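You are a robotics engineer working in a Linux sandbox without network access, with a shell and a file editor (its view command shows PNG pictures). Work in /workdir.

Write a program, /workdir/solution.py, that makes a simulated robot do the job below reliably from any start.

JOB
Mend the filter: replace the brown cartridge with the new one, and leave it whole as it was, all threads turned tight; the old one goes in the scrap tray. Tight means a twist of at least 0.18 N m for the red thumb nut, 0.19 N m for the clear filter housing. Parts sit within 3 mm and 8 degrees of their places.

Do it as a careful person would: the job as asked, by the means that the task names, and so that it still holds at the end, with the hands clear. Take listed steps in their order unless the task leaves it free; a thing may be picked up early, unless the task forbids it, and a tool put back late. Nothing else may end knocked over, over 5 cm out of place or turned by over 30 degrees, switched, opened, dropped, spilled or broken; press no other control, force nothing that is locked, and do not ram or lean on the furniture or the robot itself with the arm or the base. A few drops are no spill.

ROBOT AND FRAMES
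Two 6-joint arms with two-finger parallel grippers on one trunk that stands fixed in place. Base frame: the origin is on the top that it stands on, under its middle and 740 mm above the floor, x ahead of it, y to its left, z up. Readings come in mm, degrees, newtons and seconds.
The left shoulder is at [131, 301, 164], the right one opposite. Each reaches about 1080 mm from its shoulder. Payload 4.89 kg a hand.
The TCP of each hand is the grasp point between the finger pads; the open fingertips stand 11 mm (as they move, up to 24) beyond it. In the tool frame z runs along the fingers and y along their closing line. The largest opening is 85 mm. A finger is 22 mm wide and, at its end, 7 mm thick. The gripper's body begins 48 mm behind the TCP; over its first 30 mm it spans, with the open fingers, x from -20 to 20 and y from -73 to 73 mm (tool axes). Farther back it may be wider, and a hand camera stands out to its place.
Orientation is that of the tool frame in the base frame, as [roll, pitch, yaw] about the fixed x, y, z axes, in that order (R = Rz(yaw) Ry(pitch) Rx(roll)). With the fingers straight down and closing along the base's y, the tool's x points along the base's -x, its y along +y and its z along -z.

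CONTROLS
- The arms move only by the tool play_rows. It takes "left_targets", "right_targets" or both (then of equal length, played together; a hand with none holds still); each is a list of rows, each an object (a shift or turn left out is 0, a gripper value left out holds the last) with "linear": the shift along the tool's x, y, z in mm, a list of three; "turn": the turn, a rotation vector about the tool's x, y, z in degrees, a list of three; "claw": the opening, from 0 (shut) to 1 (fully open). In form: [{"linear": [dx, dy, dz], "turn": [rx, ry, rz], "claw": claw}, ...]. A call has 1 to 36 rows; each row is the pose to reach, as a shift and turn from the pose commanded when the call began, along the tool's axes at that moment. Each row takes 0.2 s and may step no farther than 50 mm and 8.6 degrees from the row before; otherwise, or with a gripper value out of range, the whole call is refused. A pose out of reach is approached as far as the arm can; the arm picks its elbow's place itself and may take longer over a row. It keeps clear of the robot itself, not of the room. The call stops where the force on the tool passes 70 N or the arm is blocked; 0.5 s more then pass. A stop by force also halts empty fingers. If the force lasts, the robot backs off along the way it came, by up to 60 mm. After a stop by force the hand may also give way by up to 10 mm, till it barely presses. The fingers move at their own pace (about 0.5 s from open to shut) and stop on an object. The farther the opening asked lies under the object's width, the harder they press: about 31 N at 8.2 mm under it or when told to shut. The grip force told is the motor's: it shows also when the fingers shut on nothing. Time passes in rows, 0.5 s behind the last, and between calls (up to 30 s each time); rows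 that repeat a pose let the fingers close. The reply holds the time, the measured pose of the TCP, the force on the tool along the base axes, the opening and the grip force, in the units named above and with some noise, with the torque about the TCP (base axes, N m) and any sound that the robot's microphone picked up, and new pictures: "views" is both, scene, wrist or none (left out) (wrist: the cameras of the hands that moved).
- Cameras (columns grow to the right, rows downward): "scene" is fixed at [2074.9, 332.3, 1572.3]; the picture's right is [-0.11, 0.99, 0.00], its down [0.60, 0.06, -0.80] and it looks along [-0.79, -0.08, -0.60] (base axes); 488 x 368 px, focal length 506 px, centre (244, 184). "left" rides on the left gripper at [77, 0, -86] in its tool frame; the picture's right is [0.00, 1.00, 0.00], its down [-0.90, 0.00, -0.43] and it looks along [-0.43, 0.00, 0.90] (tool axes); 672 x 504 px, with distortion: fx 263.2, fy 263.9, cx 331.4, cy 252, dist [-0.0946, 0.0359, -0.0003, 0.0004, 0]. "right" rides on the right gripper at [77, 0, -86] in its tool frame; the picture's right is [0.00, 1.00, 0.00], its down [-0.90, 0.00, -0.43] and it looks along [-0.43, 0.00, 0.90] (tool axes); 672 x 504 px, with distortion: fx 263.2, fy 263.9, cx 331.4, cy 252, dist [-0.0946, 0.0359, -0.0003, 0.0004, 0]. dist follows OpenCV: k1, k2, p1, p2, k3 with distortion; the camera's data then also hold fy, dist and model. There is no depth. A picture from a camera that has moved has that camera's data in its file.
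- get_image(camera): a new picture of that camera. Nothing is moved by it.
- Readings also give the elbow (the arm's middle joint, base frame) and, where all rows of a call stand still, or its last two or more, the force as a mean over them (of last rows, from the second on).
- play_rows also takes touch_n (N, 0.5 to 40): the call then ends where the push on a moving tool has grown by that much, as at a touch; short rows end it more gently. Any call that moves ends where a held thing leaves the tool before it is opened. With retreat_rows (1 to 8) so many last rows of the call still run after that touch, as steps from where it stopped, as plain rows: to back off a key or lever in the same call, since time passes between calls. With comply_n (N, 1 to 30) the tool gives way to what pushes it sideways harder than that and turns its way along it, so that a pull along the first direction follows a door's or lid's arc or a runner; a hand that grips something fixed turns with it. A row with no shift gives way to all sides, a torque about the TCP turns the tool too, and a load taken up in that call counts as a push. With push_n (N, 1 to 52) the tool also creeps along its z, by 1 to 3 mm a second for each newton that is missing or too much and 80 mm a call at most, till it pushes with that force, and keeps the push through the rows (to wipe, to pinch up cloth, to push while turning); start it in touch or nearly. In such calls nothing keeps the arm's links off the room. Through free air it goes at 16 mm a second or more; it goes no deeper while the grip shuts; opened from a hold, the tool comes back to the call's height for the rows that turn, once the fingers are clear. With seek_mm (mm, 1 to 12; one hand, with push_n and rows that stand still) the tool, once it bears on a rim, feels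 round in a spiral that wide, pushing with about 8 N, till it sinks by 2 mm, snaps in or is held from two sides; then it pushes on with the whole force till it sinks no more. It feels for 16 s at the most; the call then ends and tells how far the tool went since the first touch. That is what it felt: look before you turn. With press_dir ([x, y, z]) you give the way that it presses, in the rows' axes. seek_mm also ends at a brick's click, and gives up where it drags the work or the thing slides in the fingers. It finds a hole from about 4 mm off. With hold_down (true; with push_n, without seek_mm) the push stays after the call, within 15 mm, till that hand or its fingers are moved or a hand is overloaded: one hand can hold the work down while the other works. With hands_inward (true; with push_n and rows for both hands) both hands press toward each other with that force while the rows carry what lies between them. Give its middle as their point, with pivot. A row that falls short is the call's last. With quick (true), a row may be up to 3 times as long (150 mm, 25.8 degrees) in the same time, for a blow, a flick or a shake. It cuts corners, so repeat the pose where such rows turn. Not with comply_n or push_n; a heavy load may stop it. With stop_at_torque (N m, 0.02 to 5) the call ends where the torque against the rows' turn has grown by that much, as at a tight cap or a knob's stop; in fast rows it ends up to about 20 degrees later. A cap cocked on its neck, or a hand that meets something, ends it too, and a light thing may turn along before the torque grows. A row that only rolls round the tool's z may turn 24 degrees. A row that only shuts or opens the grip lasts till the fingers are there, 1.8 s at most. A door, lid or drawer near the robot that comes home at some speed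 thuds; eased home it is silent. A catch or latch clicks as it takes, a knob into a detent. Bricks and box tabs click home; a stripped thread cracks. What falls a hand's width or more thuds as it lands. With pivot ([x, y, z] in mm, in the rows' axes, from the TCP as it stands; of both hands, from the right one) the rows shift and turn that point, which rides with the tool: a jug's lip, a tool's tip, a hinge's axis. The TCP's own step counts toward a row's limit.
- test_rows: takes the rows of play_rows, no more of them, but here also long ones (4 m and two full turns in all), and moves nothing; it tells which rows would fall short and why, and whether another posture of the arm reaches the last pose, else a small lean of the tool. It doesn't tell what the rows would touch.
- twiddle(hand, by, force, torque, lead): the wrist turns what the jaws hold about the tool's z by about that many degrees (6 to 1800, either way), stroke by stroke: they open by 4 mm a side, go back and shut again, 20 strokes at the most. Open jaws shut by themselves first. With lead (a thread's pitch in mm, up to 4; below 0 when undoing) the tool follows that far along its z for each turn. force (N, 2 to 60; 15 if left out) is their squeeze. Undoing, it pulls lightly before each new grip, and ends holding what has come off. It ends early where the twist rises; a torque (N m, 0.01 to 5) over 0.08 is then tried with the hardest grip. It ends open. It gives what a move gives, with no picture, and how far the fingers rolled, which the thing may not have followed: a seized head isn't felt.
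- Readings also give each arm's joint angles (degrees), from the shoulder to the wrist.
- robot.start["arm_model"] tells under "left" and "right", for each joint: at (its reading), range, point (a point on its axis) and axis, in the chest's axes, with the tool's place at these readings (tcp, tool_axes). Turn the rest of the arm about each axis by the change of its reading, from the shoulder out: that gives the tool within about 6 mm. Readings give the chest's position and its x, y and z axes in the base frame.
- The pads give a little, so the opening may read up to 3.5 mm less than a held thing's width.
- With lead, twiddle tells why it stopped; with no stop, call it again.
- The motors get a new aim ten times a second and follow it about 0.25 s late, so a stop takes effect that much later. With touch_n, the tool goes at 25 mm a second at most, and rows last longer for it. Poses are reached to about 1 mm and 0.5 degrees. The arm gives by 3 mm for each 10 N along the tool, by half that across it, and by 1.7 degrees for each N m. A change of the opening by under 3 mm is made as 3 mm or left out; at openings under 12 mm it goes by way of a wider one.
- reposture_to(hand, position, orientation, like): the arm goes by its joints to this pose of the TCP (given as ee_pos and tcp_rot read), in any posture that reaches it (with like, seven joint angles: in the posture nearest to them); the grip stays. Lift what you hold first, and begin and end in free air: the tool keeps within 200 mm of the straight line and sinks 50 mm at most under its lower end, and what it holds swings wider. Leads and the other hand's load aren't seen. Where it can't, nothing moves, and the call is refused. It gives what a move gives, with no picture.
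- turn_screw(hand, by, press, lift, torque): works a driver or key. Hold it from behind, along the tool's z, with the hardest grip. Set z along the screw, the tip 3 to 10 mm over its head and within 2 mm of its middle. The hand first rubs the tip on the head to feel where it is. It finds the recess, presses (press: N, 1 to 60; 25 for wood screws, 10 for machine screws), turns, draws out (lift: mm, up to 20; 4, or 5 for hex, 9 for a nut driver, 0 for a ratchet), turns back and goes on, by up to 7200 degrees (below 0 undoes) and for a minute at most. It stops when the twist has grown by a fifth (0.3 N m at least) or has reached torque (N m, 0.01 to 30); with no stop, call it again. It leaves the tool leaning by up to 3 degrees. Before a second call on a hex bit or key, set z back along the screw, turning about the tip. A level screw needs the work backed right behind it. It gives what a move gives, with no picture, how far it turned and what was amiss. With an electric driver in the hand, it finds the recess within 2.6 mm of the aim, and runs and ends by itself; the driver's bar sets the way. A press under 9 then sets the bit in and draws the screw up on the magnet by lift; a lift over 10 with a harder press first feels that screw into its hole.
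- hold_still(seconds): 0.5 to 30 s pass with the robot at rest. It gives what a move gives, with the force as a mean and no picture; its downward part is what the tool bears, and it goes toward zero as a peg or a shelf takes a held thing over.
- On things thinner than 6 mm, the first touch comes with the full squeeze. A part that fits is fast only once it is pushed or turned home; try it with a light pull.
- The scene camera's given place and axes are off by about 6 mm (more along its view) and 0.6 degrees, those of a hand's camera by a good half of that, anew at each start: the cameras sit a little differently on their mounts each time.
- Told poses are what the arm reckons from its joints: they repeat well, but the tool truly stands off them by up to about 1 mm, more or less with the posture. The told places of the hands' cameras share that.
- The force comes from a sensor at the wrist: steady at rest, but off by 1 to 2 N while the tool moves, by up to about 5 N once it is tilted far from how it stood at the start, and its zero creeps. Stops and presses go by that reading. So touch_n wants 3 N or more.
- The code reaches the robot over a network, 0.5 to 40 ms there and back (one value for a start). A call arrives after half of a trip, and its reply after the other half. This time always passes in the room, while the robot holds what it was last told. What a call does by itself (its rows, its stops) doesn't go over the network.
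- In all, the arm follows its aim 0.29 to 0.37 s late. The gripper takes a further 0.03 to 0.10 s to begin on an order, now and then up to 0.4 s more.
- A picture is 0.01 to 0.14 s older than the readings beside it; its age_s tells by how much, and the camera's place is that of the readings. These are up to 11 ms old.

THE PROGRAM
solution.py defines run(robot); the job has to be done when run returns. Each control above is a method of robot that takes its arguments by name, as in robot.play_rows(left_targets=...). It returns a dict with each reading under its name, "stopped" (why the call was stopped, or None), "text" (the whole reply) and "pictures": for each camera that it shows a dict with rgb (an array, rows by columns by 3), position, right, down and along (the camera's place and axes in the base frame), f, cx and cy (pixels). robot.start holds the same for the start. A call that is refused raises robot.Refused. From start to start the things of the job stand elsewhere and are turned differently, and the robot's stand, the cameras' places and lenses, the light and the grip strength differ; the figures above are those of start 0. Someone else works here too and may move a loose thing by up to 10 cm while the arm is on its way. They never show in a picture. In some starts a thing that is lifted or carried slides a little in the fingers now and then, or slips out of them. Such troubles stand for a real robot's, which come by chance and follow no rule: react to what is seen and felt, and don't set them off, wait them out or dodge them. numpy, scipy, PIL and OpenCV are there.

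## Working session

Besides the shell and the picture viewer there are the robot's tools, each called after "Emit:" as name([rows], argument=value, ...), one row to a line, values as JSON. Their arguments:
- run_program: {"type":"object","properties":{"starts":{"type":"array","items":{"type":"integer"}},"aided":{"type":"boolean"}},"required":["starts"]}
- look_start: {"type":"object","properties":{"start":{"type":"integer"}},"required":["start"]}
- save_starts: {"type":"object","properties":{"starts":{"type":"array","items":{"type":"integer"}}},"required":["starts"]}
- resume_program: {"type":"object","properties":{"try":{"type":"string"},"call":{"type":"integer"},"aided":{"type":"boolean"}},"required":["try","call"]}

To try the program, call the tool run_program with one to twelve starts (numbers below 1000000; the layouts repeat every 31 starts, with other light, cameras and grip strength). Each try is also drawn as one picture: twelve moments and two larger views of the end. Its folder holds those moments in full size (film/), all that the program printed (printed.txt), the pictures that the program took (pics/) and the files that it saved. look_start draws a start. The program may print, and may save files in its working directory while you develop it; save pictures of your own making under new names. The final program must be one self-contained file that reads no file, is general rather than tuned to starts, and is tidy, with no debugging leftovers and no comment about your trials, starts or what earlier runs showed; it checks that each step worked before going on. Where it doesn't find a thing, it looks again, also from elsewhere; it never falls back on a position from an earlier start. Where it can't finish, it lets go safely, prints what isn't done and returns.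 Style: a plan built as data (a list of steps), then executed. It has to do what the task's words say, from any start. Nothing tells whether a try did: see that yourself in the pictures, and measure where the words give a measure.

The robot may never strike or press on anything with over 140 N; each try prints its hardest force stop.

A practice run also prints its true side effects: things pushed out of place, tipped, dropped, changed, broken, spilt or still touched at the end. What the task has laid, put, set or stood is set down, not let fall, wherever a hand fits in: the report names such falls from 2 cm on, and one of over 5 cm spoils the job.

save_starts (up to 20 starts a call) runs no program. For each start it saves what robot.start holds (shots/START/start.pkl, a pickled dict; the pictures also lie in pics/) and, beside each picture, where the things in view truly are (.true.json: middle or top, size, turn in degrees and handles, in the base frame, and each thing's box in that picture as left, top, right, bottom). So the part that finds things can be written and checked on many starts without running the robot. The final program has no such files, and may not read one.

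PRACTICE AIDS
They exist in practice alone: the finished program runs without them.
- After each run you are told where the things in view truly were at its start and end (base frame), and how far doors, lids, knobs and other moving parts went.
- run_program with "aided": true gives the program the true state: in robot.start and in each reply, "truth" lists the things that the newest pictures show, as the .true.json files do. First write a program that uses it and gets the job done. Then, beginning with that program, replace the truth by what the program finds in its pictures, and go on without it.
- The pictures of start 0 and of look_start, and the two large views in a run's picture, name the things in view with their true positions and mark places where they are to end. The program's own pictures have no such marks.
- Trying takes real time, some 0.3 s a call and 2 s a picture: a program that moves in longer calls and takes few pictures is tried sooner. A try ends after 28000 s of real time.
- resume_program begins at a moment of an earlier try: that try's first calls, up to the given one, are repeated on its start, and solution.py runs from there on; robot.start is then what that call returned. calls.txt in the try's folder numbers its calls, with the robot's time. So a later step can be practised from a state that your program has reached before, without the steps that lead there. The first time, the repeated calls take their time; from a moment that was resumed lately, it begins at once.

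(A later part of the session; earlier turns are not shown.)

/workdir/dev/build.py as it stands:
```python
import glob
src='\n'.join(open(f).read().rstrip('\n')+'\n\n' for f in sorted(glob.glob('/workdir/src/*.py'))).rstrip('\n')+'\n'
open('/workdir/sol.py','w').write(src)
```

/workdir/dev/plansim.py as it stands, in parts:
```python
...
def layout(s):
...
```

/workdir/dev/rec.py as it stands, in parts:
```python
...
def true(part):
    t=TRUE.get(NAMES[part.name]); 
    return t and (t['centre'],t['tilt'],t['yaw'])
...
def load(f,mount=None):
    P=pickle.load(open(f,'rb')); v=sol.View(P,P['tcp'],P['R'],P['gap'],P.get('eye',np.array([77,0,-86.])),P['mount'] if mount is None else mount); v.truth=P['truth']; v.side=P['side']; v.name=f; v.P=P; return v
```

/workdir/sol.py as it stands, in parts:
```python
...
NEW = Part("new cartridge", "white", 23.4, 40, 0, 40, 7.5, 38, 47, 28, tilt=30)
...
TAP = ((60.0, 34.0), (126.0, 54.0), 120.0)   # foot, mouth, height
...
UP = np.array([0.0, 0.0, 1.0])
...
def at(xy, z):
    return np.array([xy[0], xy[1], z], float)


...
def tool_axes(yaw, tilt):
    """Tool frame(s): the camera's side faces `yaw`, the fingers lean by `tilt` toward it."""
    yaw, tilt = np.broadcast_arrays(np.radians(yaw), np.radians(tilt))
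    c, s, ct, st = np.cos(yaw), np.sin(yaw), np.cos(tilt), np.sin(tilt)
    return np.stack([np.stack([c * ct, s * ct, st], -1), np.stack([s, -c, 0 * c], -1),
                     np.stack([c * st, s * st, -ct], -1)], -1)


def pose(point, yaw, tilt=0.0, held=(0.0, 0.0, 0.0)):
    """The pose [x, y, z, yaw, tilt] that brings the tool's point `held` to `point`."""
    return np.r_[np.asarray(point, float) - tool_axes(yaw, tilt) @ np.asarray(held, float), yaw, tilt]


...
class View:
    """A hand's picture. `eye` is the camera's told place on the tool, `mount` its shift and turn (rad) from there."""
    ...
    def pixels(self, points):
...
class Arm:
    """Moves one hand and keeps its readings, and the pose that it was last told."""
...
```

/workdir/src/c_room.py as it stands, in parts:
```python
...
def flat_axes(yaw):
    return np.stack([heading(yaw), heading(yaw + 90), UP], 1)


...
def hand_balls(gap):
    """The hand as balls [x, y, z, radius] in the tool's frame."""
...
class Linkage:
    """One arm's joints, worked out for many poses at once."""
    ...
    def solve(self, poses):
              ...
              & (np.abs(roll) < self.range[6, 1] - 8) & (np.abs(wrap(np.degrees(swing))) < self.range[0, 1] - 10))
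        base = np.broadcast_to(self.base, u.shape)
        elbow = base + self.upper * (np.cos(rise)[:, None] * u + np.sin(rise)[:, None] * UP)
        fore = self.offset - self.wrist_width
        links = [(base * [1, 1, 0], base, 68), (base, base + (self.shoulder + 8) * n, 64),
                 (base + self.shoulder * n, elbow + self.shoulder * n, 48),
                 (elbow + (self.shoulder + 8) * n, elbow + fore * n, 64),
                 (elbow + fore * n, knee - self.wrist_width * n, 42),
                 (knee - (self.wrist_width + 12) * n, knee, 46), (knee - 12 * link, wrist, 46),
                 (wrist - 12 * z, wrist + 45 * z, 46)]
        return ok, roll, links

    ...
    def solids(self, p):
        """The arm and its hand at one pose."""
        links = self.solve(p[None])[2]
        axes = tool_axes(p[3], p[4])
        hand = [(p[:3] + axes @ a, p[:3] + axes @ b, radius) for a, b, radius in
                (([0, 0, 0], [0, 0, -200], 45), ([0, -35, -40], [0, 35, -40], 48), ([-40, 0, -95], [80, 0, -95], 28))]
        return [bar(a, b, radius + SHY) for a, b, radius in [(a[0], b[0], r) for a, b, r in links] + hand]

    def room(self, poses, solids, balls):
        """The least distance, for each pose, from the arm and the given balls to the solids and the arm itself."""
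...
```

```bash
cd /workdir && sed -i 's/(knee - (self.wrist_width + 12) \* n, knee, 46), (knee - 12 \* link, wrist, 46),/(knee - (self.wrist_width + 12) * n, knee, 42), (knee - 12 * link, wrist, 42),/; s/(wrist - 12 \* z, wrist + 45 \* z, 46)\]/(wrist - 12 * z, wrist + 45 * z, 42)]/' src/c_room.py && python3 dev/build.py && cat > /tmp/t.py <<'E'
import sys,glob,re,dataclasses; sys.path[:0]=['/workdir','/workdir/dev']
from plansim import *
np.set_printoptions(precision=0,suppress=True,linewidth=200)
Y=np.arange(0,360,5.)
for n in (10,8,12,14,5):
    st,S=layout(n); foot=S.place[NEW]; so=S.solids(foot,False)
    for side in ('left','right'):
        L=Linkage(st,side); out=[]
        for tilt in (-30,-15,0,10,20,30,40,50,60):
            row=[]
            for slant in (0,1):
                P=np.array([pose(foot+28*UP-d*(tool_axes(y,tilt)[:,2] if slant else -UP),y,tilt,(0,0,10)) for y in Y for d in (0,15,30,50,75)])
                r=L.room(P,so,hand_balls(62)).reshape(len(Y),-1).min(1); row.append('%d@%d'%(max(r.max(),-99),Y[r.argmax()]))
            out.append('/'.join(row))
        print(n,side[0],' '.join(out))
E
python3 /tmp/t.py
```

```text
10 l -15@250/-14@255 -12@5/-13@0 -8@120/-8@120 -10@135/-10@135 -18@185/-16@70 -15@70/-14@75 -14@75/-14@80 -13@75/-15@80 -11@85/-14@60
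10 r -22@35/-22@40 -12@5/-13@0 -8@120/-8@120 -10@135/-10@135 -18@185/-19@175 -22@215/-22@220 -21@130/-20@255 -17@140/-17@260 -18@150/-10@260
8 l -2@155/-4@25 2@150/2@150 4@155/4@155 4@155/4@155 5@155/5@155 3@150/0@145 -3@125/-4@200 -5@215/-5@215 -5@225/-5@225
8 r 2@150/-4@30 2@150/2@150 4@335/4@335 4@155/4@155 5@155/5@155 3@150/0@145 -3@125/-4@230 -5@235/-5@235 -6@305/-6@305
12 l 39@340/39@340 56@125/52@130 53@75/53@75 62@295/62@295 46@315/42@245 39@160/39@160 39@160/39@160 41@160/41@160 41@160/41@160
12 r 10@105/25@115 -99@0/-99@0 -99@0/-99@0 -99@0/-99@0 -99@0/-99@0 6@295/6@295 24@295/24@295 17@305/17@310 15@315/15@315
14 l -7@55/-7@55 -12@185/-12@185 -4@340/-4@340 -3@350/-3@350 -7@240/-7@240 -7@235/-7@235 -6@235/-6@235 -6@240/-6@240 -6@240/-6@240
14 r 16@135/16@135 -1@100/-1@100 -4@315/-4@315 9@320/9@320 10@320/10@320 15@315/15@315 16@315/16@315 12@305/6@310 1@280/-9@320
5 l 28@315/28@315 27@315/27@315 27@315/27@315 22@320/21@325 27@135/27@135 28@135/28@135 28@135/28@135 29@135/29@135 29@135/26@140
5 r 11@150/7@350 5@95/5@95 -99@0/-99@0 3@270/3@270 14@320/12@320 11@330/2@185 4@180/4@180 4@180/6@175 4@180/9@170
```

```bash
cd /workdir && ls runs/015_start70 | head -30 | tr '\n' ' '; python3 - <<'E'
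import cv2,numpy as np,json
ims=[]
for n in (10,8):
    for c in ('left','right'):
        T=json.load(open(f'shots/{n}/pics/000_{c}.true.json'))['things']; t=[t for t in T if t['name']=='new cartridge']
        if not t: continue
        b=t[0]['box']; x,y=int((b[0]+b[2])/2),int((b[1]+b[3])/2); im=cv2.copyMakeBorder(cv2.imread(f'shots/{n}/pics/000_{c}.png'),100,100,100,100,0)
        ims.append(cv2.resize(im[y+30:y+170,x+30:x+170],(420,420),interpolation=cv2.INTER_CUBIC))
cv2.imwrite('dev/z.png',np.hstack(ims))
E
```

```text
calls.txt film film.png pics printed.txt solution.py truth.pkl v001.pkl v002.pkl v003.pkl v004.pkl v005.pkl v006.pkl v007.pkl v008.pkl v009.pkl v010.pkl v011.pkl v012.pkl v013c.pkl v014c.pkl v015c.pkl v016c.pkl v017c.pkl v018c.pkl Traceback (most recent call last):
  File "<stdin>", line 7, in <module>
KeyError: 'box'
```

View /workdir/dev/z.png

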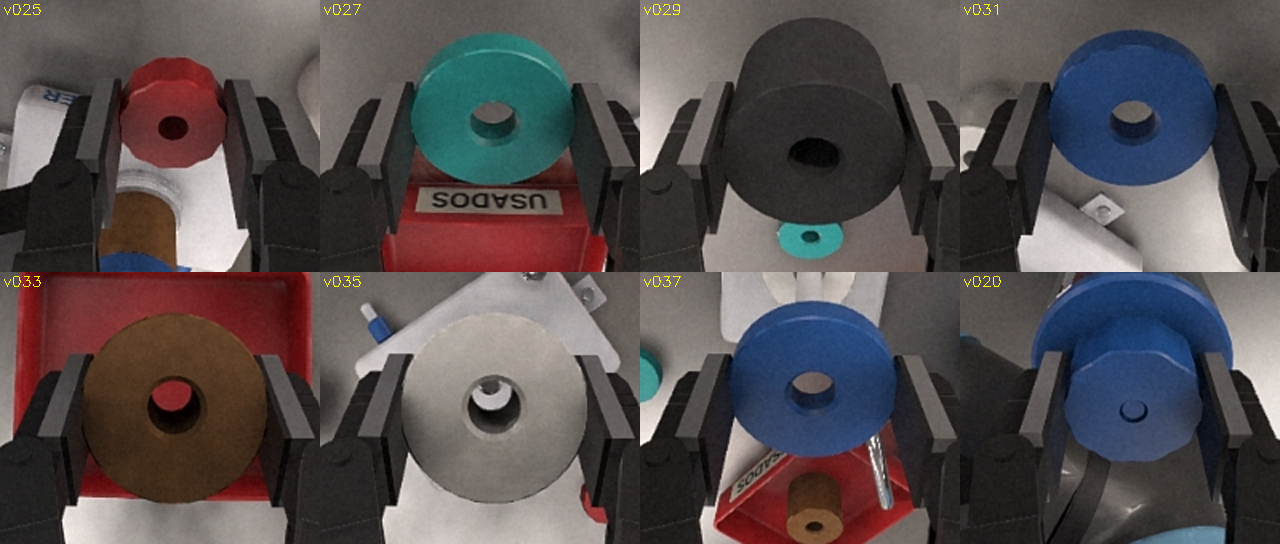

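```bash
cd /workdir && cat > dev/ov.py <<'E'
import sys; sys.path[:0]=['/workdir','/workdir/dev']
from plansim import *; import rec
def boxedges(m,A,h):
    C=np.array(list(itertools.product(*[(-1,1)]*3))); return [(m+A@(a*h),m+A@(b*h)) for a in C for b in C if (a!=b).sum()==1 and tuple(a)<tuple(b)]
def draw(v,S,centre,half=80,size=420,model=True):
    c=v.pixels(centre).round().astype(int); k=size/(2*half); M=np.array([[k,0,size/2-k*c[0]],[0,k,size/2-k*c[1]]]); im=cv2.warpAffine(cv2.cvtColor(v.rgb,cv2.COLOR_RGB2BGR),M,(size,size),flags=cv2.INTER_CUBIC)
    A=flat_axes(S.turn); E=boxedges(np.array([-10.,0,98]),np.eye(3),np.array([93,30,15]))+boxedges(S.axis+13*UP,A,np.array([77,53,13]))+[(S.axis+A@at(TAP[0],0),S.axis+A@at(TAP[0],120)),(S.axis+A@at(TAP[0],120),S.axis+A@at(TAP[1],120))]
    for a,b in E*model: cv2.polylines(im,[((v.pixels(np.linspace(a,b,8))@M[:,:2].T+M[:,2])*4).astype(np.int32)],False,(0,255,0),1,cv2.LINE_AA,2)
    return im
def startview(st,side):
    a=Arm(types.SimpleNamespace(start=dict(st,stopped=None)),side); return View(st['pictures'][side],a.tcp,a.axes,a.gap,a.eye,a.mount)
if __name__=='__main__':
    ims=[]; st,S=layout(10)
    ims+=[draw(startview(st,s),S,S.place[NEW],60) for s in ('left','right')]
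    st,S=layout(8)
    for f in ('v014c','v017c'):
        P=pickle.load(open(f'runs/015_start70/{f}.pkl','rb')); P.setdefault('mount',np.zeros(6)); pickle.dump(P,open('/tmp/p.pkl','wb')); ims.append(draw(rec.load('/tmp/p.pkl'),S,S.place[NEW],90))
    cv2.imwrite('dev/z.png',np.hstack(ims))
E
python3 dev/ov.py
```

```text
(no output)
```

View /workdir/dev/z.png

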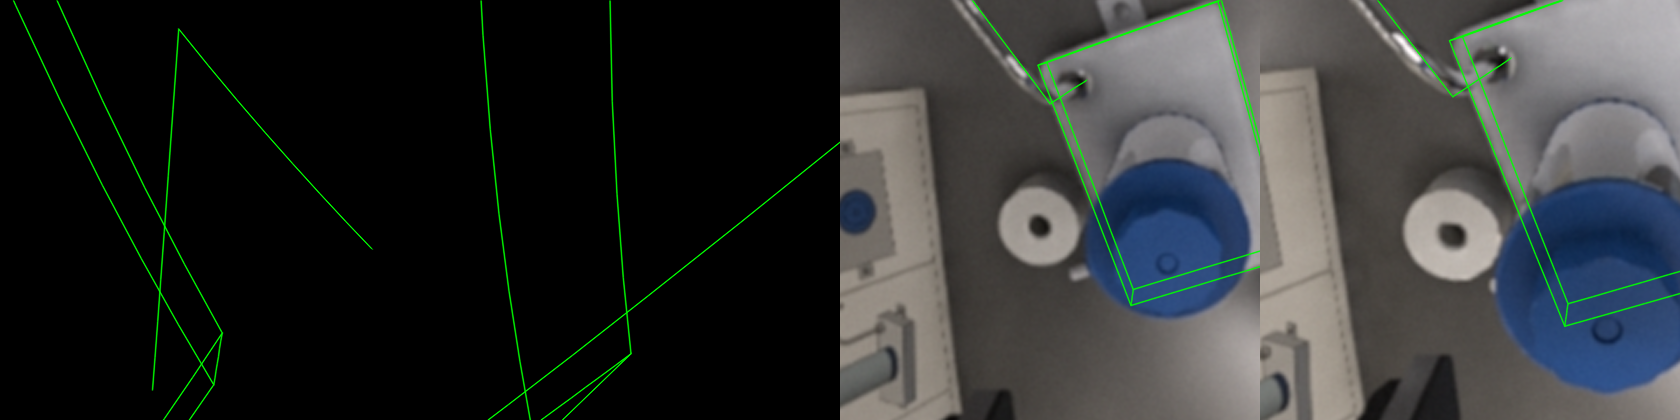

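```bash
cd /workdir && grep -A14 "measure v43 nut" runs/018_start0/printed.txt | cut -c1-150; grep -B22 "Done: screw the nut" runs/018_start0/printed.txt | cut -c1-140 | head -21;  grep -A9 "measure v45 housing" runs/018_start0/printed.txt | cut -c1-150
```

```text
    measure v43 nut [191.   91.9 169.6] (3,3,2) -> ([190.7  92.  169.2],0.72)  TRUE ([191.0, 92.0, 177.0], 0, -68.0)
  held nut [-0.2  0.2  0.4] foot [190.7  92.  169.2] TRUE (array([191.,  92., 170.]), 0)
        . t601 [191.2  91.5 184.9 300.    0. ] at [191.5  91.4 185.4] f [-0.4 -1.1 -0.1] tz 0.02 gap 31.6 sq 30 
        . t603 [191.2  91.5 167.9 300.    0. ] at [191.1  92.2 171.7] f [-0.6 -0.3  0. ] tz 0.02 gap 31.6 sq 30 touch=6 STOP stopped in row 6 (right h
        . t604 [191.1  92.2 171.7 300.1   0.1] at [191.   92.1 171.7] f [-0.5 -0.3 -0.4] tz 0.02 gap 49.1 sq 0 
        . t606 [190.9  91.6 171.5 280.    0. ] at [191.1  91.2 171.8] f [-0.5  0.  -0.2] tz 0.00 gap 49.1 sq 0 
        . t608 [190.9  91.6 171.5 280.    0. ] at [191.2  91.2 172. ] f [-0.7 -0.3 -0.2] tz 0.01 gap 31.6 sq 31 
        . t612 [190.9  91.6 170.2 100.    0. ] at [190.8  92.4 171.3] f [-1.3  2.8  1.8] tz 0.04 gap 31.6 sq 31 stop_=0.1 
        . t614 [190.9  91.6 170.2 100.    0. ] at [190.7  92.4 171.3] f [-0.9 -0.7 -0.7] tz 0.01 gap 44.9 sq 0 
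        . t617 [190.9  91.6 170.8 280.    0. ] at [190.9  91.5 171. ] f [-0.6 -0.5 -0.5] tz 0.03 gap 44.9 sq 0 
        . t619 [190.9  91.6 170.8 280.    0. ] at [190.8  91.5 171.2] f [-1.1 -0.6  0. ] tz 0.02 gap 31.6 sq 30 
        . t624 [190.9  91.6 169.5 100.    0. ] at [190.8  92.1 170.4] f [-1.   2.2  1.9] tz 0.03 gap 31.6 sq 31 stop_=0.1 
        . t625 [190.9  91.6 169.5 100.    0. ] at [191.3  90.8 169.1] f [-0.3  0.2 -0.1] tz 0.01 gap 44.9 sq 0 
        . t628 [190.9  91.6 170.  280.    0. ] at [191.1  91.  169.7] f [-0.6 -0.6 -0.7] tz 0.02 gap 44.9 sq 0 
        . t630 [190.9  91.6 170.  280.    0. ] at [191.2  91.  169.8] f [-0.6 -0.9 -0.3] tz 0.01 gap 31.6 sq 31 
        . t709 [190.9  91.6 164.9 280.    0. ] at [190.8  91.4 164.7] f [-0.4 -0.6 -0.1] tz 0.03 gap 31.2 sq 30 
        . t715 [190.9  91.6 163.6 100.    0. ] at [190.8  91.9 164. ] f [-0.6  2.6  1.3] tz 0.04 gap 30.8 sq 30 stop_=0.1 
        . t716 [190.9  91.6 163.6 100.    0. ] at [191.   91.1 163. ] f [-0.5 -0.1 -0. ] tz 0.01 gap 44.9 sq 0 
        . t720 [190.9  91.6 164.5 280.    0. ] at [190.8  90.8 164.7] f [-0.5 -0.6 -0.4] tz 0.01 gap 44.9 sq 0 
        . t722 [190.9  91.6 164.5 280.    0. ] at [191.   90.9 165. ] f [-0.6 -0.5 -0.2] tz -0.01 gap 30.8 sq 31 
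        . t727 [190.9  91.6 163.2 100.    0. ] at [190.6  92.5 164.4] f [-2.   2.6  1.5] tz 0.04 gap 30.8 sq 31 stop_=0.1 
        . t728 [190.9  91.6 163.2 100.    0. ] at [190.6  92.5 164.4] f [-0.7 -0.1 -0.2] tz 0.01 gap 44.9 sq 0 
        . t732 [190.9  91.6 164.5 280.    0. ] at [190.8  91.  163.9] f [-1.  -0.4 -0.4] tz 0.01 gap 44.9 sq 0 
        . t733 [190.9  91.6 164.5 280.    0. ] at [191.2  91.1 164.2] f [-0.7 -0.2  0.1] tz 0.03 gap 30.4 sq 30 
        . t737 [190.9  91.6 163.2 100.    0. ] at [190.5  92.4 163.8] f [ 0.  -0.2 -0.4] tz -0.12 gap 30.4 sq 31 stop_=0.1 STOP stopped in r
        . t738 [190.5  92.4 163.8 116.4   0.2] at [190.7  92.3 163.7] f [-0.8 -0.7  0.1] tz 0.02 gap 44.9 sq 0 
        . t741 [190.9  91.6 164.5 280.    0. ] at [190.7  92.  164.5] f [-0.6 -0.5 -0.3] tz 0.00 gap 44.9 sq 0 
        . t743 [190.9  91.6 164.5 280.    0. ] at [190.9  92.1 164.7] f [-0.4 -0.4  0.1] tz 0.00 gap 32.0 sq 31 
        . t744 [190.9  91.6 164.5 274.    0. ] at [190.9  92.1 164.7] f [-0.2 -0.7  0. ] tz 0.17 gap 32.0 sq 30 
        . t745 [190.9  91.6 164.5 268.    0. ] at [190.9  92.1 164.6] f [-1.5 -1.5  0.6] tz 0.21 gap 32.0 sq 31 
        . t746 [190.9  91.6 164.5 262.    0. ] at [190.9  92.1 164.6] f [-0.4 -0.5 -0.4] tz 0.26 gap 32.0 sq 30 
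        . t747 [190.9  91.6 164.5 256.    0. ] at [190.9  92.1 164.5] f [-0.7 -0.1 -0.1] tz 0.28 gap 32.0 sq 31 
        . t748 [190.9  91.6 164.5 250.    0. ] at [191.   92.1 164.5] f [-0.7 -0.2 -0.8] tz 0.12 gap 31.6 sq 30 
        . t749 [190.9  91.6 164.5 244.    0. ] at [190.9  92.  164.5] f [-0.6 -0.6 -0.5] tz 0.12 gap 30.8 sq 31 
        . t750 [190.9  91.6 164.5 238.    0. ] at [190.9  92.1 164.5] f [-0.3 -0.4 -0.2] tz 0.42 gap 30.4 sq 31 
        . t751 [190.9  91.6 164.5 238.    0. ] at [190.9  92.1 164.5] f [-0.6 -0.8 -0.2] tz 0.01 gap 44.9 sq 0 
    measure v45 housing [190.5  91.9 170.2] (3,3,2) -> ([191.1  92.2 170.2],0.56)  TRUE ([192.0, 92.0, 251.0], 1, 135.0)
  held housing [-0.3 -0.6 -0. ] foot [191.1  92.2 170.2] TRUE (array([192. ,  92. , 170.5]), 1)
        . t773 [190.3  91.3 326.  270.    0. ] at [190.2  91.1 325.5] f [-0.6 -0.6 -1. ] tz 0.02 gap 39.6 sq 31 
        . t780 [190.3  91.3 196.  270.    0. ] at [190.8  91.2 200.3] f [ 0.4 -1.   0.4] tz 0.03 gap 39.6 sq 31 touch=6 STOP stopped in row 28 (right 
        . t781 [190.8  91.2 200.3 270.1  -0.3] at [190.7  91.3 200.3] f [-0.2 -0.9  0. ] tz 0.02 gap 57.6 sq 0 
        . t782 [190.9  91.6 200.  280.    0. ] at [190.7  91.3 200.2] f [-0.8 -0.7  0. ] tz 0.02 gap 57.6 sq 0 
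        . t783 [190.9  91.6 200.  280.    0. ] at [190.8  91.3 200.5] f [ 1.  -0.5  0.4] tz 0.03 gap 38.0 sq 31 
        . t788 [190.9  91.6 197.8 100.    0. ] at [191.1  92.5 199. ] f [-1.   2.7  2.2] tz 0.06 gap 38.0 sq 30 stop_=0.1 
        . t789 [190.9  91.6 197.8 100.    0. ] at [191.1  92.5 199. ] f [-0.6 -0.2 -0.3] tz 0.02 gap 53.6 sq 0 
        . t792 [190.9  91.6 198.5 280.    0. ] at [190.8  91.6 198.2] f [-0.7 -0.1  0. ] tz 0.01 gap 53.6 sq 0 
```

```bash
cd /workdir && wc -l src/*.py dev/*.py
```

```text
   67 src/0_head.py
   53 src/a_geom.py
  109 src/b1_view.py
  231 src/b2_find.py
  133 src/c_room.py
   83 src/d_arm.py
  147 src/e_scene.py
  339 src/f_job.py
   33 src/g_plan.py
    3 dev/build.py
   14 dev/grid.py
   78 dev/lib.py
  127 dev/mock.py
   12 dev/mont.py
   17 dev/oracle.py
   18 dev/ov.py
   36 dev/plansim.py
   74 dev/rec.py
   10 dev/stub.py
   12 dev/sum.py
   14 dev/top.py
   14 dev/vw.py
 1624 total
```

```bash
cd /workdir && cat src/0_head.py src/a_geom.py src/b1_view.py
```

```text
"""Mend the water filter: take it apart, swap the cartridge, and screw it together again.

Lengths are in mm, angles in degrees. A hand's pose is [x, y, z, yaw, tilt], see tool_axes.
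"""
import itertools
import math
from dataclasses import dataclass

import cv2
import numpy as np
from scipy.ndimage import gaussian_filter1d
from scipy.optimize import least_squares
from scipy.spatial.transform import Rotation


class Trouble(Exception):
    """A step did not work out."""


class Lost(Trouble):
    """The part is not in the fingers, or not where it was thought to be."""


@dataclass(frozen=True)
class Part:
    """A round part. Heights are taken from its underside."""
    name: str
    colour: str
    radius: float
    face: float             # height of its round top face
    wall: float             # height at which the wall under that face begins
    height: float
    bore: float             # radius of the hole in its face, or 0
    seat: float             # where its underside is when it is on the filter, over the table
    width: float            # between the fingers
    grip: float             # height of the TCP that holds it from straight above
    tilt: float = 0.0       # lean of the hand, for parts that sit too low on the rod for the palm
    pitch: float = 0.0      # of its thread
    thread: float = 0.0     # how far over its seat it rests before it is turned
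    tight: float = 0.0      # the twist asked for, N m

    @property
    def opening(self):
        return self.width + 18

    @property
    def held(self):
        """The middle of its underside in the frame of the tool that holds it."""
        return tool_axes(0, self.tilt).T @ (-self.grip * UP) + [0, 0, 10 if self.tilt else 0]


HOUSING = Part("clear housing", "blue", 31.7, 141, 137, 161, 0, 26, 39.5, 168, pitch=3, thread=6, tight=0.19)
NUT = Part("red thumb nut", "red", 15.0, 14, 0, 14, 4.2, 138, 31, 26.5, pitch=1.25, thread=7, tight=0.18)
DISC = Part("teal disc", "teal", 23.35, 11, 0, 11, 7.5, 127, 47, 24.5)
CARBON = Part("carbon block", "black", 23.25, 38, 0, 38, 7.5, 89, 47, 36)
SPACER = Part("blue spacer", "blue", 24.3, 11, 0, 11, 7.5, 78, 49, 25.5)
OLD = Part("brown cartridge", "brown", 23.4, 40, 0, 40, 7.5, 38, 47, 28, tilt=30)
NEW = Part("new cartridge", "white", 23.4, 40, 0, 40, 7.5, 38, 47, 28, tilt=30)

OPEN = 85.0                          # the widest opening of the fingers
ROD_TOP = 150.0
PLATE = (77.0, 53.0, 26.0)           # the filter's base: half length, half width, height
INLET = (-49.0, 62.0, 14.0)          # in the base's own frame
TAP = ((60.0, 34.0), (126.0, 54.0), 120.0)   # foot, mouth, height
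TRAY = (75.0, 60.0, 35.0)            # half length, half width, height
LEAFLET = (420.0, 193.0, 265.0)      # width, depth of its foot, height
LEAFLET_LEAN = 26.8
# --------------------------------------------------------------------------- geometry

UP = np.array([0.0, 0.0, 1.0])


def unit(v):
    v = np.asarray(v, float)
    return v / np.maximum(np.linalg.norm(v, axis=-1, keepdims=True), 1e-9)


def heading(deg):
    return np.array([math.cos(math.radians(deg)), math.sin(math.radians(deg)), 0.0])


def wrap(deg):
    return (deg + 180.0) % 360.0 - 180.0


def at(xy, z):
    return np.array([xy[0], xy[1], z], float)


def apart(a, b):
    return math.hypot(a[0] - b[0], a[1] - b[1])


def tool_axes(yaw, tilt):
    """Tool frame(s): the camera's side faces `yaw`, the fingers lean by `tilt` toward it."""
    yaw, tilt = np.broadcast_arrays(np.radians(yaw), np.radians(tilt))
    c, s, ct, st = np.cos(yaw), np.sin(yaw), np.cos(tilt), np.sin(tilt)
    return np.stack([np.stack([c * ct, s * ct, st], -1), np.stack([s, -c, 0 * c], -1),
                     np.stack([c * st, s * st, -ct], -1)], -1)


def pose(point, yaw, tilt=0.0, held=(0.0, 0.0, 0.0)):
    """The pose [x, y, z, yaw, tilt] that brings the tool's point `held` to `point`."""
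    return np.r_[np.asarray(point, float) - tool_axes(yaw, tilt) @ np.asarray(held, float), yaw, tilt]


def raised(p, dz):
    return p + [0.0, 0.0, dz, 0.0, 0.0]


def between(a, b, mm, deg):
    """Poses from a to b, both included, in steps of at most `mm` and `deg`."""
    d = b - a
    n = max(1, math.ceil(np.linalg.norm(d[:3]) / mm), math.ceil(math.hypot(d[3], d[4]) / deg))
    return a + np.linspace(0, 1, n + 1)[:, None] * d


def fingertip(gap):
    """How far the fingertips stand beyond the TCP at this opening."""
    return math.sqrt(57.15 ** 2 - (gap / 2 - 4.6) ** 2) - 32.8
# --------------------------------------------------------------------------- pictures

class View:
    """A hand's picture. `eye` is the camera's told place on the tool, `mount` its shift and turn (rad) from there."""

    def __init__(self, picture, tcp, axes, gap, eye, mount):
        self.rgb, self.tcp, self.tool, self.gap = picture["rgb"], tcp, axes, gap
        self.told = tcp + axes @ eye, np.stack([picture[k] for k in ("right", "down", "along")], 1)
        self.lens = np.array([[picture["f"], 0, picture["cx"]], [0, picture["fy"], picture["cy"]], [0, 0, 1.0]])
        self.dist = np.array(picture["dist"], float)
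        self.colour = cv2.GaussianBlur(self.rgb.astype(np.float32), (0, 0), 0.7)
        self.remount(mount)
        self.clear = np.pad(np.ones(np.subtract(self.rgb.shape[:2], 8), np.float32), 4)
        self.hide_hand()
        spread, top = np.ptp(self.colour, axis=2), self.colour.max(2)
        grey = self.colour[(spread < 0.3 * top) & (top > 50) & (top < 240)]
        cast = np.median(grey / grey.mean(1, keepdims=True), 0) if len(grey) else np.ones(3, np.float32)
        self.hsv = cv2.cvtColor(self.colour / cast, cv2.COLOR_RGB2HSV)

    def remount(self, mount):
        self.eye = self.told[0] + self.told[1] @ mount[:3]
        self.axes = self.told[1] @ Rotation.from_rotvec(mount[3:]).as_matrix()

    def pixels(self, points):
        c = (np.asarray(points, float) - self.eye) @ self.axes
        depth = np.maximum(c[..., 2], 1e-3)
        x, y = np.clip(c[..., 0] / depth, -9, 9), np.clip(c[..., 1] / depth, -9, 9)
        k1, k2, p1, p2, k3 = self.dist
        r = x * x + y * y
        x, y = x * k + 2 * p1 * x * y + p2 * (r + 2 * x * x), y * k + p1 * (r + 2 * y * y) + 2 * p2 * x * y
        return np.stack([self.lens[0, 0] * x + self.lens[0, 2], self.lens[1, 1] * y + self.lens[1, 2]], -1)

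    def rays(self, pixels):
        flat = cv2.undistortPointsIter(np.asarray(pixels, float).reshape(-1, 1, 2), self.lens, self.dist, None, None,
                                       (cv2.TERM_CRITERIA_COUNT, 20, 0)).reshape(-1, 2)
        return unit(np.c_[flat, np.ones(len(flat))] @ self.axes.T)

    def on_level(self, pixels, z):
        rays = self.rays(pixels)
        return self.eye + rays * ((z - self.eye[2]) / np.minimum(rays[:, 2:], -1e-3))

    @staticmethod
    def sample(pixels, image):
        shape = pixels.shape[:-1]
        uv = pixels.reshape(-1, shape[-1], 2).astype(np.float32)
        out = cv2.remap(image, uv[..., 0], uv[..., 1], cv2.INTER_LINEAR, borderMode=cv2.BORDER_REPLICATE)
        return out.reshape(shape + out.shape[2:])

    def shows(self, points):
        """Which points lie in the picture and are not hidden by the hand itself."""
        return self.sample(self.pixels(points), self.clear) > 0.99

    def hide(self, points):
        """Take the pixels behind a convex body out of use."""
        hull = cv2.convexHull(np.clip(self.pixels(points), -3000, 3000).astype(np.int32))
        cv2.fillConvexPoly(self.clear, hull, 0.0)

    def hide_hand(self):
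        tip, y = fingertip(self.gap), self.gap / 2
        boxes = [([-20, -75, -70], [20, 75, -46])]
        for s in (-1, 1):
            for half, y0, y1, z0, z1 in ((11, y, y + 8, tip - 38, tip), (11, y + 6, y + 14, tip - 38, tip - 5),
                                         (20, y - 5, y + 36, -50, tip - 36), (20, 8, 78, -70, tip - 52)):
                boxes.append(([-half, min(s * y0, s * y1), z0], [half, max(s * y0, s * y1), z1]))
        for low, high in boxes:
            corners = np.array(list(itertools.product(*np.linspace(np.subtract(low, 1.5), np.add(high, 1.5), 3).T)))
            self.hide(self.tcp + corners @ self.tool.T)

    def hide_part(self, part, foot):
        self.hide(np.array([foot + (part.radius + 3) * heading(a) + z * UP
                            for a in range(0, 360, 20) for z in (0, part.height)]))

    def likeness(self, colour):
        """How well each pixel fits a named colour, from 0 to 1."""
        hue, saturation, value = np.moveaxis(self.hsv, -1, 0)
        ramp = lambda x, a, b: np.clip((x - a) / (b - a), 0, 1)
        if colour == "white":
            return ramp(saturation, 0.3, 0.2) * ramp(value, 60, 90)
        if colour == "black":
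            return ramp(saturation * value, 35, 20) * ramp(value, 115, 85)
        middle, spread, least = {"blue": (217, 20, 0.5), "red": (358, 14, 0.5), "teal": (175, 20, 0.4),
                                 "brown": (28, 12, 0.35)}[colour]
        return (ramp(np.abs(wrap(hue - middle)), spread + 8, spread) * ramp(saturation, least - 0.12, least)
                * ramp(value, 15, 30))


def textured_points(views):
    """Points in space, from corners that are followed through pictures taken a short way apart."""
    greys = [cv2.cvtColor(v.rgb, cv2.COLOR_RGB2GRAY) for v in views]
    corners = cv2.goodFeaturesToTrack(greys[0], 2500, 0.004, 3)
    if corners is None:
        return np.zeros((0, 3))
    tracks, good = [corners[:, 0]], True
    for view, grey in zip(views[1:], greys[1:]):
        best, least = np.zeros_like(tracks[0]), np.full(len(corners), np.inf)
        for level in (0, 130, 240):
            guess = view.pixels(views[0].on_level(tracks[0], level)).astype(np.float32).reshape(-1, 1, 2)
            found, ok, error = cv2.calcOpticalFlowPyrLK(greys[0], grey, corners, guess, winSize=(11, 11), maxLevel=2,
                                                        flags=cv2.OPTFLOW_USE_INITIAL_FLOW)
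            error = np.where(ok[:, 0] > 0, error[:, 0], np.inf)
            best[error < least], least = found[error < least, 0], np.minimum(error, least)
        tracks.append(best)
        good &= least < 25
    across = [np.eye(3) - r[:, :, None] * r[:, None] for r in (v.rays(t) for v, t in zip(views, tracks))]
    points = np.linalg.solve(sum(across) + 1e-9 * np.eye(3), sum(a @ v.eye for a, v in zip(across, views))[..., None])[..., 0]
    for view, track in zip(views, tracks):
        good &= (np.linalg.norm(view.pixels(points) - track, axis=1) < 0.6) & view.shows(points)
    return points[good]
```

```bash
cd /workdir && cat src/b2_find.py
```

```text
# --------------------------------------------------------------------------- finding things

class Leaflet:
    """The leaning board of instructions. `front` is the middle of its lower edge, `axes` its flat frame."""

    def __init__(self, front, yaw, half):
        self.front, self.axes, self.half = front, flat_axes(yaw), half
        lean = math.radians(LEAFLET_LEAN)
        self.slope = self.axes @ np.array([[1, 0, 0], [0, math.sin(lean), -math.cos(lean)],
                                           [0, math.cos(lean), math.sin(lean)]])
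        self.length = LEAFLET[2] / math.cos(lean)

    def solids(self):
        return [block(self.front + self.slope[:, 1] * self.length / 2, self.slope, [self.half, self.length / 2, 6]),
                block(self.front + self.axes[:, 1] * LEAFLET[1] / 2, self.axes, [self.half, LEAFLET[1] / 2, 4])]

    def hides(self, eye, points):
        a, b = (eye - self.front) @ self.slope, (points - self.front) @ self.slope
        share = a[2] / np.where(np.abs(a[2] - b[..., 2]) < 1e-6, 1e-6, a[2] - b[..., 2])
        hit = a + share[..., None] * (b - a)
        return ((share > 0) & (share < 1.02) & (np.abs(hit[..., 0]) < self.half)
                & (hit[..., 1] > 0) & (hit[..., 1] < self.length))


def find_leaflet(points):
    """The board as a leaning plane through the points of its print, or None. An end not seen is taken as far out."""
    points = points[(points[:, 2] > 15) & (points[:, 2] < LEAFLET[2] + 10) & (np.abs(points[:, :2]).max(1) < 1200)]
    if len(points) < 30:
        return None
    slant = math.tan(math.radians(LEAFLET_LEAN))
    depth = lambda yaw: points @ heading(yaw + 90) - slant * points[:, 2]
    votes = [np.convolve(np.histogram(depth(yaw), np.arange(-2000, 2000, 4.0))[0], [1, 2, 2, 2, 1], "same")
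             for yaw in range(360)]
    yaw, slot = np.unravel_index(np.argmax(votes), np.shape(votes))
    yaw, back = least_squares(lambda p: depth(p[0]) - p[1], [yaw, slot * 4.0 - 1998], loss="cauchy", f_scale=4).x
    along = np.sort(points[np.abs(depth(yaw) - back) < 10] @ heading(yaw))
    first = np.argmax(np.searchsorted(along, along + LEAFLET[0]) - np.arange(len(along)))
    along = along[first:np.searchsorted(along, along[first] + LEAFLET[0])]
    if len(along) < 30:
        return None
    low, high = along[2], along[-3]
    return Leaflet(back * heading(yaw + 90) + (low + high) / 2 * heading(yaw), yaw, LEAFLET[0] - (high - low) / 2)


def level_grid(middle, span, step, z):
    ticks = np.arange(-(span // step), span // step + 1) * step
    x, y = np.meshgrid(middle[0] + ticks, middle[1] + ticks)
    return np.stack([x, y, np.full_like(x, z)], -1)


def edge_field(image):
    """Each pixel's edge direction as a doubled angle (cos, sin), of length near 1 on clear edges."""
    gx, gy = (cv2.Sobel(np.log(image + 12), cv2.CV_32F, *d, scale=1 / 8) for d in ((1, 0), (0, 1)))
    power = (gx * gx + gy * gy).sum(2) + 0.03 ** 2
    return (gx * gx - gy * gy).sum(2) / power, (2 * gx * gy).sum(2) / power


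def evidence(view, part, grid, leaflet):
    """For each point of a level grid, how well the picture shows the part's face centred there (up to 1)."""
    step, pixels = grid[0, 1, 0] - grid[0, 0, 0], view.pixels(grid)
    seen = view.sample(pixels, view.clear) > 0.99
    if leaflet:
        seen &= ~leaflet.hides(view.eye, grid)
    image = view.sample(pixels, view.colour)
    x, y = np.moveaxis(level_grid((0, 0), part.radius + 12, step, 0)[..., :2], -1, 0)
    r, double = np.hypot(x, y), 2 * np.arctan2(y, x)
    mean = lambda values, weights, turn=1: cv2.filter2D((values * seen).astype(np.float32), -1,
                                                        (weights * turn / weights.sum()).astype(np.float32))
    cos, sin = edge_field(image)

    def ring(radius):
        band = np.exp(-0.5 * ((r - radius) / (0.6 * step)) ** 2)
        return np.maximum(mean(cos, band, np.cos(double)) + mean(sin, band, np.sin(double)), 0)

    face = (r > part.bore + 2) & (r < part.radius - 2)
    fits = view.sample(pixels, view.likeness(part.colour))
    score = mean(fits, face) ** 2 * ring(part.radius)
    if part.colour == "white":
        grey = image.mean(2)
        dark = 1 - mean(grey, r < part.bore - 2) / (mean(grey, face) + 1)
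        return np.sqrt(score) * ring(part.bore - 0.5) * np.clip(dark / 0.3, 0, 1)
    if part.colour == "black":
        return np.sqrt(score * ring(part.bore))
    return score * (1 - mean(fits, (r > part.radius + 6) & (r < part.radius + 12)))


def candidates(views, part, middle, span, foot, leaflet, step):
    """Places where the part may stand, the likeliest first, each with its evidence."""
    grid = level_grid(middle, span + part.radius + 12, step, foot + part.face)
    reach = np.ones((3, 3), np.uint8) if len(views) == 1 else np.ones((5, 5), np.uint8)
    total = sum(np.maximum(cv2.dilate(e, reach) * 0.9 + e * 0.1 - 0.15, 0)
                for e in (evidence(v, part, grid, leaflet) for v in views))
    distance = lambda xy: np.hypot(grid[..., 0] - xy[0], grid[..., 1] - xy[1])
    total[distance(middle) > span] = 0
    found = []
    while total.max() > 0.1 and len(found) < 4:
        best = np.unravel_index(total.argmax(), total.shape)
        found.append((at(grid[best], foot), float(total[best])))
        total[distance(grid[best]) < 30] = 0
    return found


def outline(part, eye):
    """Points on the part's round edges that are seen from `eye`, their tangents, and which are on the bore.

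    All is in the part's own frame.
    """
    out = np.array([heading(a) for a in range(0, 360, 4)])
    facing = out @ eye > part.radius
    points = out * part.radius + np.where(facing, part.wall, part.face)[:, None] * UP
    if part.bore:
        points, out = np.r_[points, out[::3] * part.bore + part.face * UP], np.r_[out, out[::3]]
    else:
        over = points + (eye - points) * ((part.height - points[:, 2:]) / (eye[2] - points[:, 2:]))
        free = np.hypot(over[:, 0], over[:, 1]) > part.width / 2 + 3
        points, out = points[free], out[free]
    return points, np.cross(UP, out), np.hypot(points[:, 0], points[:, 1]) < part.radius / 2


def trace(view, part, foot, reach):
    """Look for the part's edges up to `reach` mm beside where they are expected.

    Gives a function that tells by how many mm a part at some place, its bore wider by some mm, misses them.
    """
    points, tangents, inner = outline(part, view.eye - foot)
    pixels = view.pixels(foot + points)
    along = unit(view.pixels(foot + points + tangents) - pixels)
    normals = np.c_[along[:, 1], -along[:, 0]]
    scale = np.linalg.norm(view.eye - foot - part.face * UP) / view.lens[0, 0]
    offsets = np.linspace(-1, 1, 61) * (reach / scale + 3)
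    line = pixels[:, None] + offsets[:, None] * normals[:, None]
    profile = sum(view.sample(line + k * along[:, None], view.colour) for k in (-1, 0, 1)) / 3
    step = offsets[1] - offsets[0]
    slope = np.linalg.norm(gaussian_filter1d(profile, 0.4 / step, axis=1, order=1, mode="nearest"), axis=2) / step
    peak = np.argmax(slope * np.exp(-0.5 * (offsets / (reach / scale)) ** 2), 1)
    strength, beside = slope[np.arange(len(peak)), peak], offsets[peak]
    for _ in range(3):
        ridge = np.maximum(slope - 0.5 * strength[:, None], 0) * (np.abs(offsets - beside[:, None]) < 1.8)
        beside = (ridge @ offsets) / (ridge.sum(1) + 1e-9)
    edges = pixels + beside[:, None] * normals
    free = view.sample(edges + 2 * normals, view.clear) * view.sample(edges - 2 * normals, view.clear) > 0.99
    keep = free & (strength > 3) & (strength > 0.3 * slope.max(1))
    weight = np.minimum(strength / 15, 1) * scale
    widen = np.cross(tangents, UP) * inner[:, None]

    def misses(place, wider):
        return (((view.pixels(place + points + wider * widen) - edges) * normals).sum(1) * weight)[keep]
    return misses


def measure(view, part, foot, slack):
    """Refine where the upright part is, within about `slack` mm along x, y, z; tell the share of edges that agree."""
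    shift = np.zeros(4)
    place = lambda p: foot + p[:3] * slack
    for reach in (4.0, 2.0, 1.2, 1.2):
        misses = trace(view, part, place(shift), reach)
        shift = least_squares(lambda p: np.r_[misses(place(p), p[3]), 0.8 * p], shift, loss="cauchy",
                              f_scale=reach / 4).x
    agree = np.abs(misses(place(shift), shift[3])) < 0.6
    return place(shift), agree.sum() / len(outline(part, view.eye - foot)[0])


def calibrate(sightings, axis):
    """From pictures (view, part) of parts that are screwed on: the filter's axis, the camera's mount, the mean miss."""
    fit, scale = np.r_[axis[:2], np.zeros(6)], np.array([3, 3, 3, 0.006, 0.006, 0.006])
    places = []
    for view, part in sightings:
        found = candidates([view], part, axis, 25, part.seat, None, 1.0) or [(at(axis, part.seat), 0)]
        places.append(measure(view, part, found[0][0], (5, 5, 2))[0])
    for _ in range(3):
        traces = [trace(view, part, place, 1.5) for (view, part), place in zip(sightings, places)]

        def misses(p):
            for view, _ in sightings:
                view.remount(p[2:] * scale)
            return np.concatenate([t(at(p, part.seat), 0) for t, (_, part) in zip(traces, sightings)] + [1.5 * p[2:]])
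        fit = least_squares(misses, fit, loss="soft_l1", f_scale=0.25).x
        miss = np.abs(misses(fit)).mean()
        places = [at(fit, part.seat) for _, part in sightings]
    return at(fit, 0), fit[2:] * scale, miss


def find_turn(views, axis):
    """How the filter's base is turned: by its straight edges, and the blue inlet on its back."""
    grid = level_grid(axis, 110, 1.5, PLATE[2])
    fields = []
    for view in views:
        pixels = view.pixels(grid)
        fields.append(np.stack(edge_field(view.sample(pixels, view.colour)), -1) * view.shows(grid)[..., None])
    field, blue = sum(fields), [v.likeness("blue") for v in views]
    share = np.linspace(-0.85, 0.85, 30)
    sides = [np.c_[share * PLATE[0], np.full(30, s * PLATE[1]), 0 * share] for s in (-1, 1)]
    ends = [np.c_[np.full(30, s * PLATE[0]), share * PLATE[1], 0 * share] for s in (-1, 1)]

    def straightness(yaw):
        def along(edge):
            beside = [(edge * k) @ flat_axes(yaw).T + at(axis, 0) for k in np.linspace(0.9, 1.1, 11)]
            return View.sample((np.array(beside) - grid[0, 0])[..., :2] / 1.5, field).mean(1) @ heading(2 * yaw)[:2]
        return sum((-along(e)).max() for e in sides) + sum(along(e).max() for e in ends)

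    def inlet(yaw):
        points = at(axis, 0) + level_grid(INLET, 8, 2, INLET[2]) @ flat_axes(yaw).T
        return sum((v.sample(v.pixels(points), b) * v.shows(points)).mean() for v, b in zip(views, blue))

    yaw = max(range(0, 180, 2), key=straightness)
    return max((yaw, yaw + 180), key=inlet)


def find_tray(views, middle, span, leaflet):
    """The red tray's middle and turn, or None. Where it stands, both the table's level and its rim's look red."""
    step = 3.0 if span < 200 else 5.0
    grid = level_grid(middle, span + 110, step, 3)
    red, seen = 0, 0
    for view in views:
        levels, fits = (grid, grid + (TRAY[2] - 5) * UP), view.likeness("red")
        shown = view.shows(levels[0]) & view.shows(levels[1])
        if leaflet:
            shown &= ~leaflet.hides(view.eye, grid)
        red, seen = red + np.minimum(*(view.sample(view.pixels(g), fits) for g in levels)) * shown, seen + shown
    red, seen = np.minimum(red / np.maximum(0.7 * seen, 0.7), 1).astype(np.float32), np.minimum(seen, 1).astype(np.float32)
    far = np.hypot(grid[..., 0] - middle[0], grid[..., 1] - middle[1])
    best = (0.22, None)
    for yaw in range(0, 180, 5):
        x, y = np.moveaxis(np.abs(level_grid((0, 0), 125, step, 0) @ flat_axes(yaw))[..., :2], -1, 0)
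        beyond = np.maximum(x - TRAY[0], y - TRAY[1])
        inside, around = (beyond < 0).astype(np.float32), ((beyond > 0) & (beyond < 25)).astype(np.float32)
        score = (cv2.filter2D(1.5 * red - 0.5 * seen, -1, inside) - cv2.filter2D(red, -1, around)) / inside.sum()
        score = np.where(far > span, 0, score - 0.02 * far / span)
        if score.max() > best[0]:
            best = score.max(), (at(grid.reshape(-1, 3)[score.argmax()], 0), yaw)
    return best[1]
```

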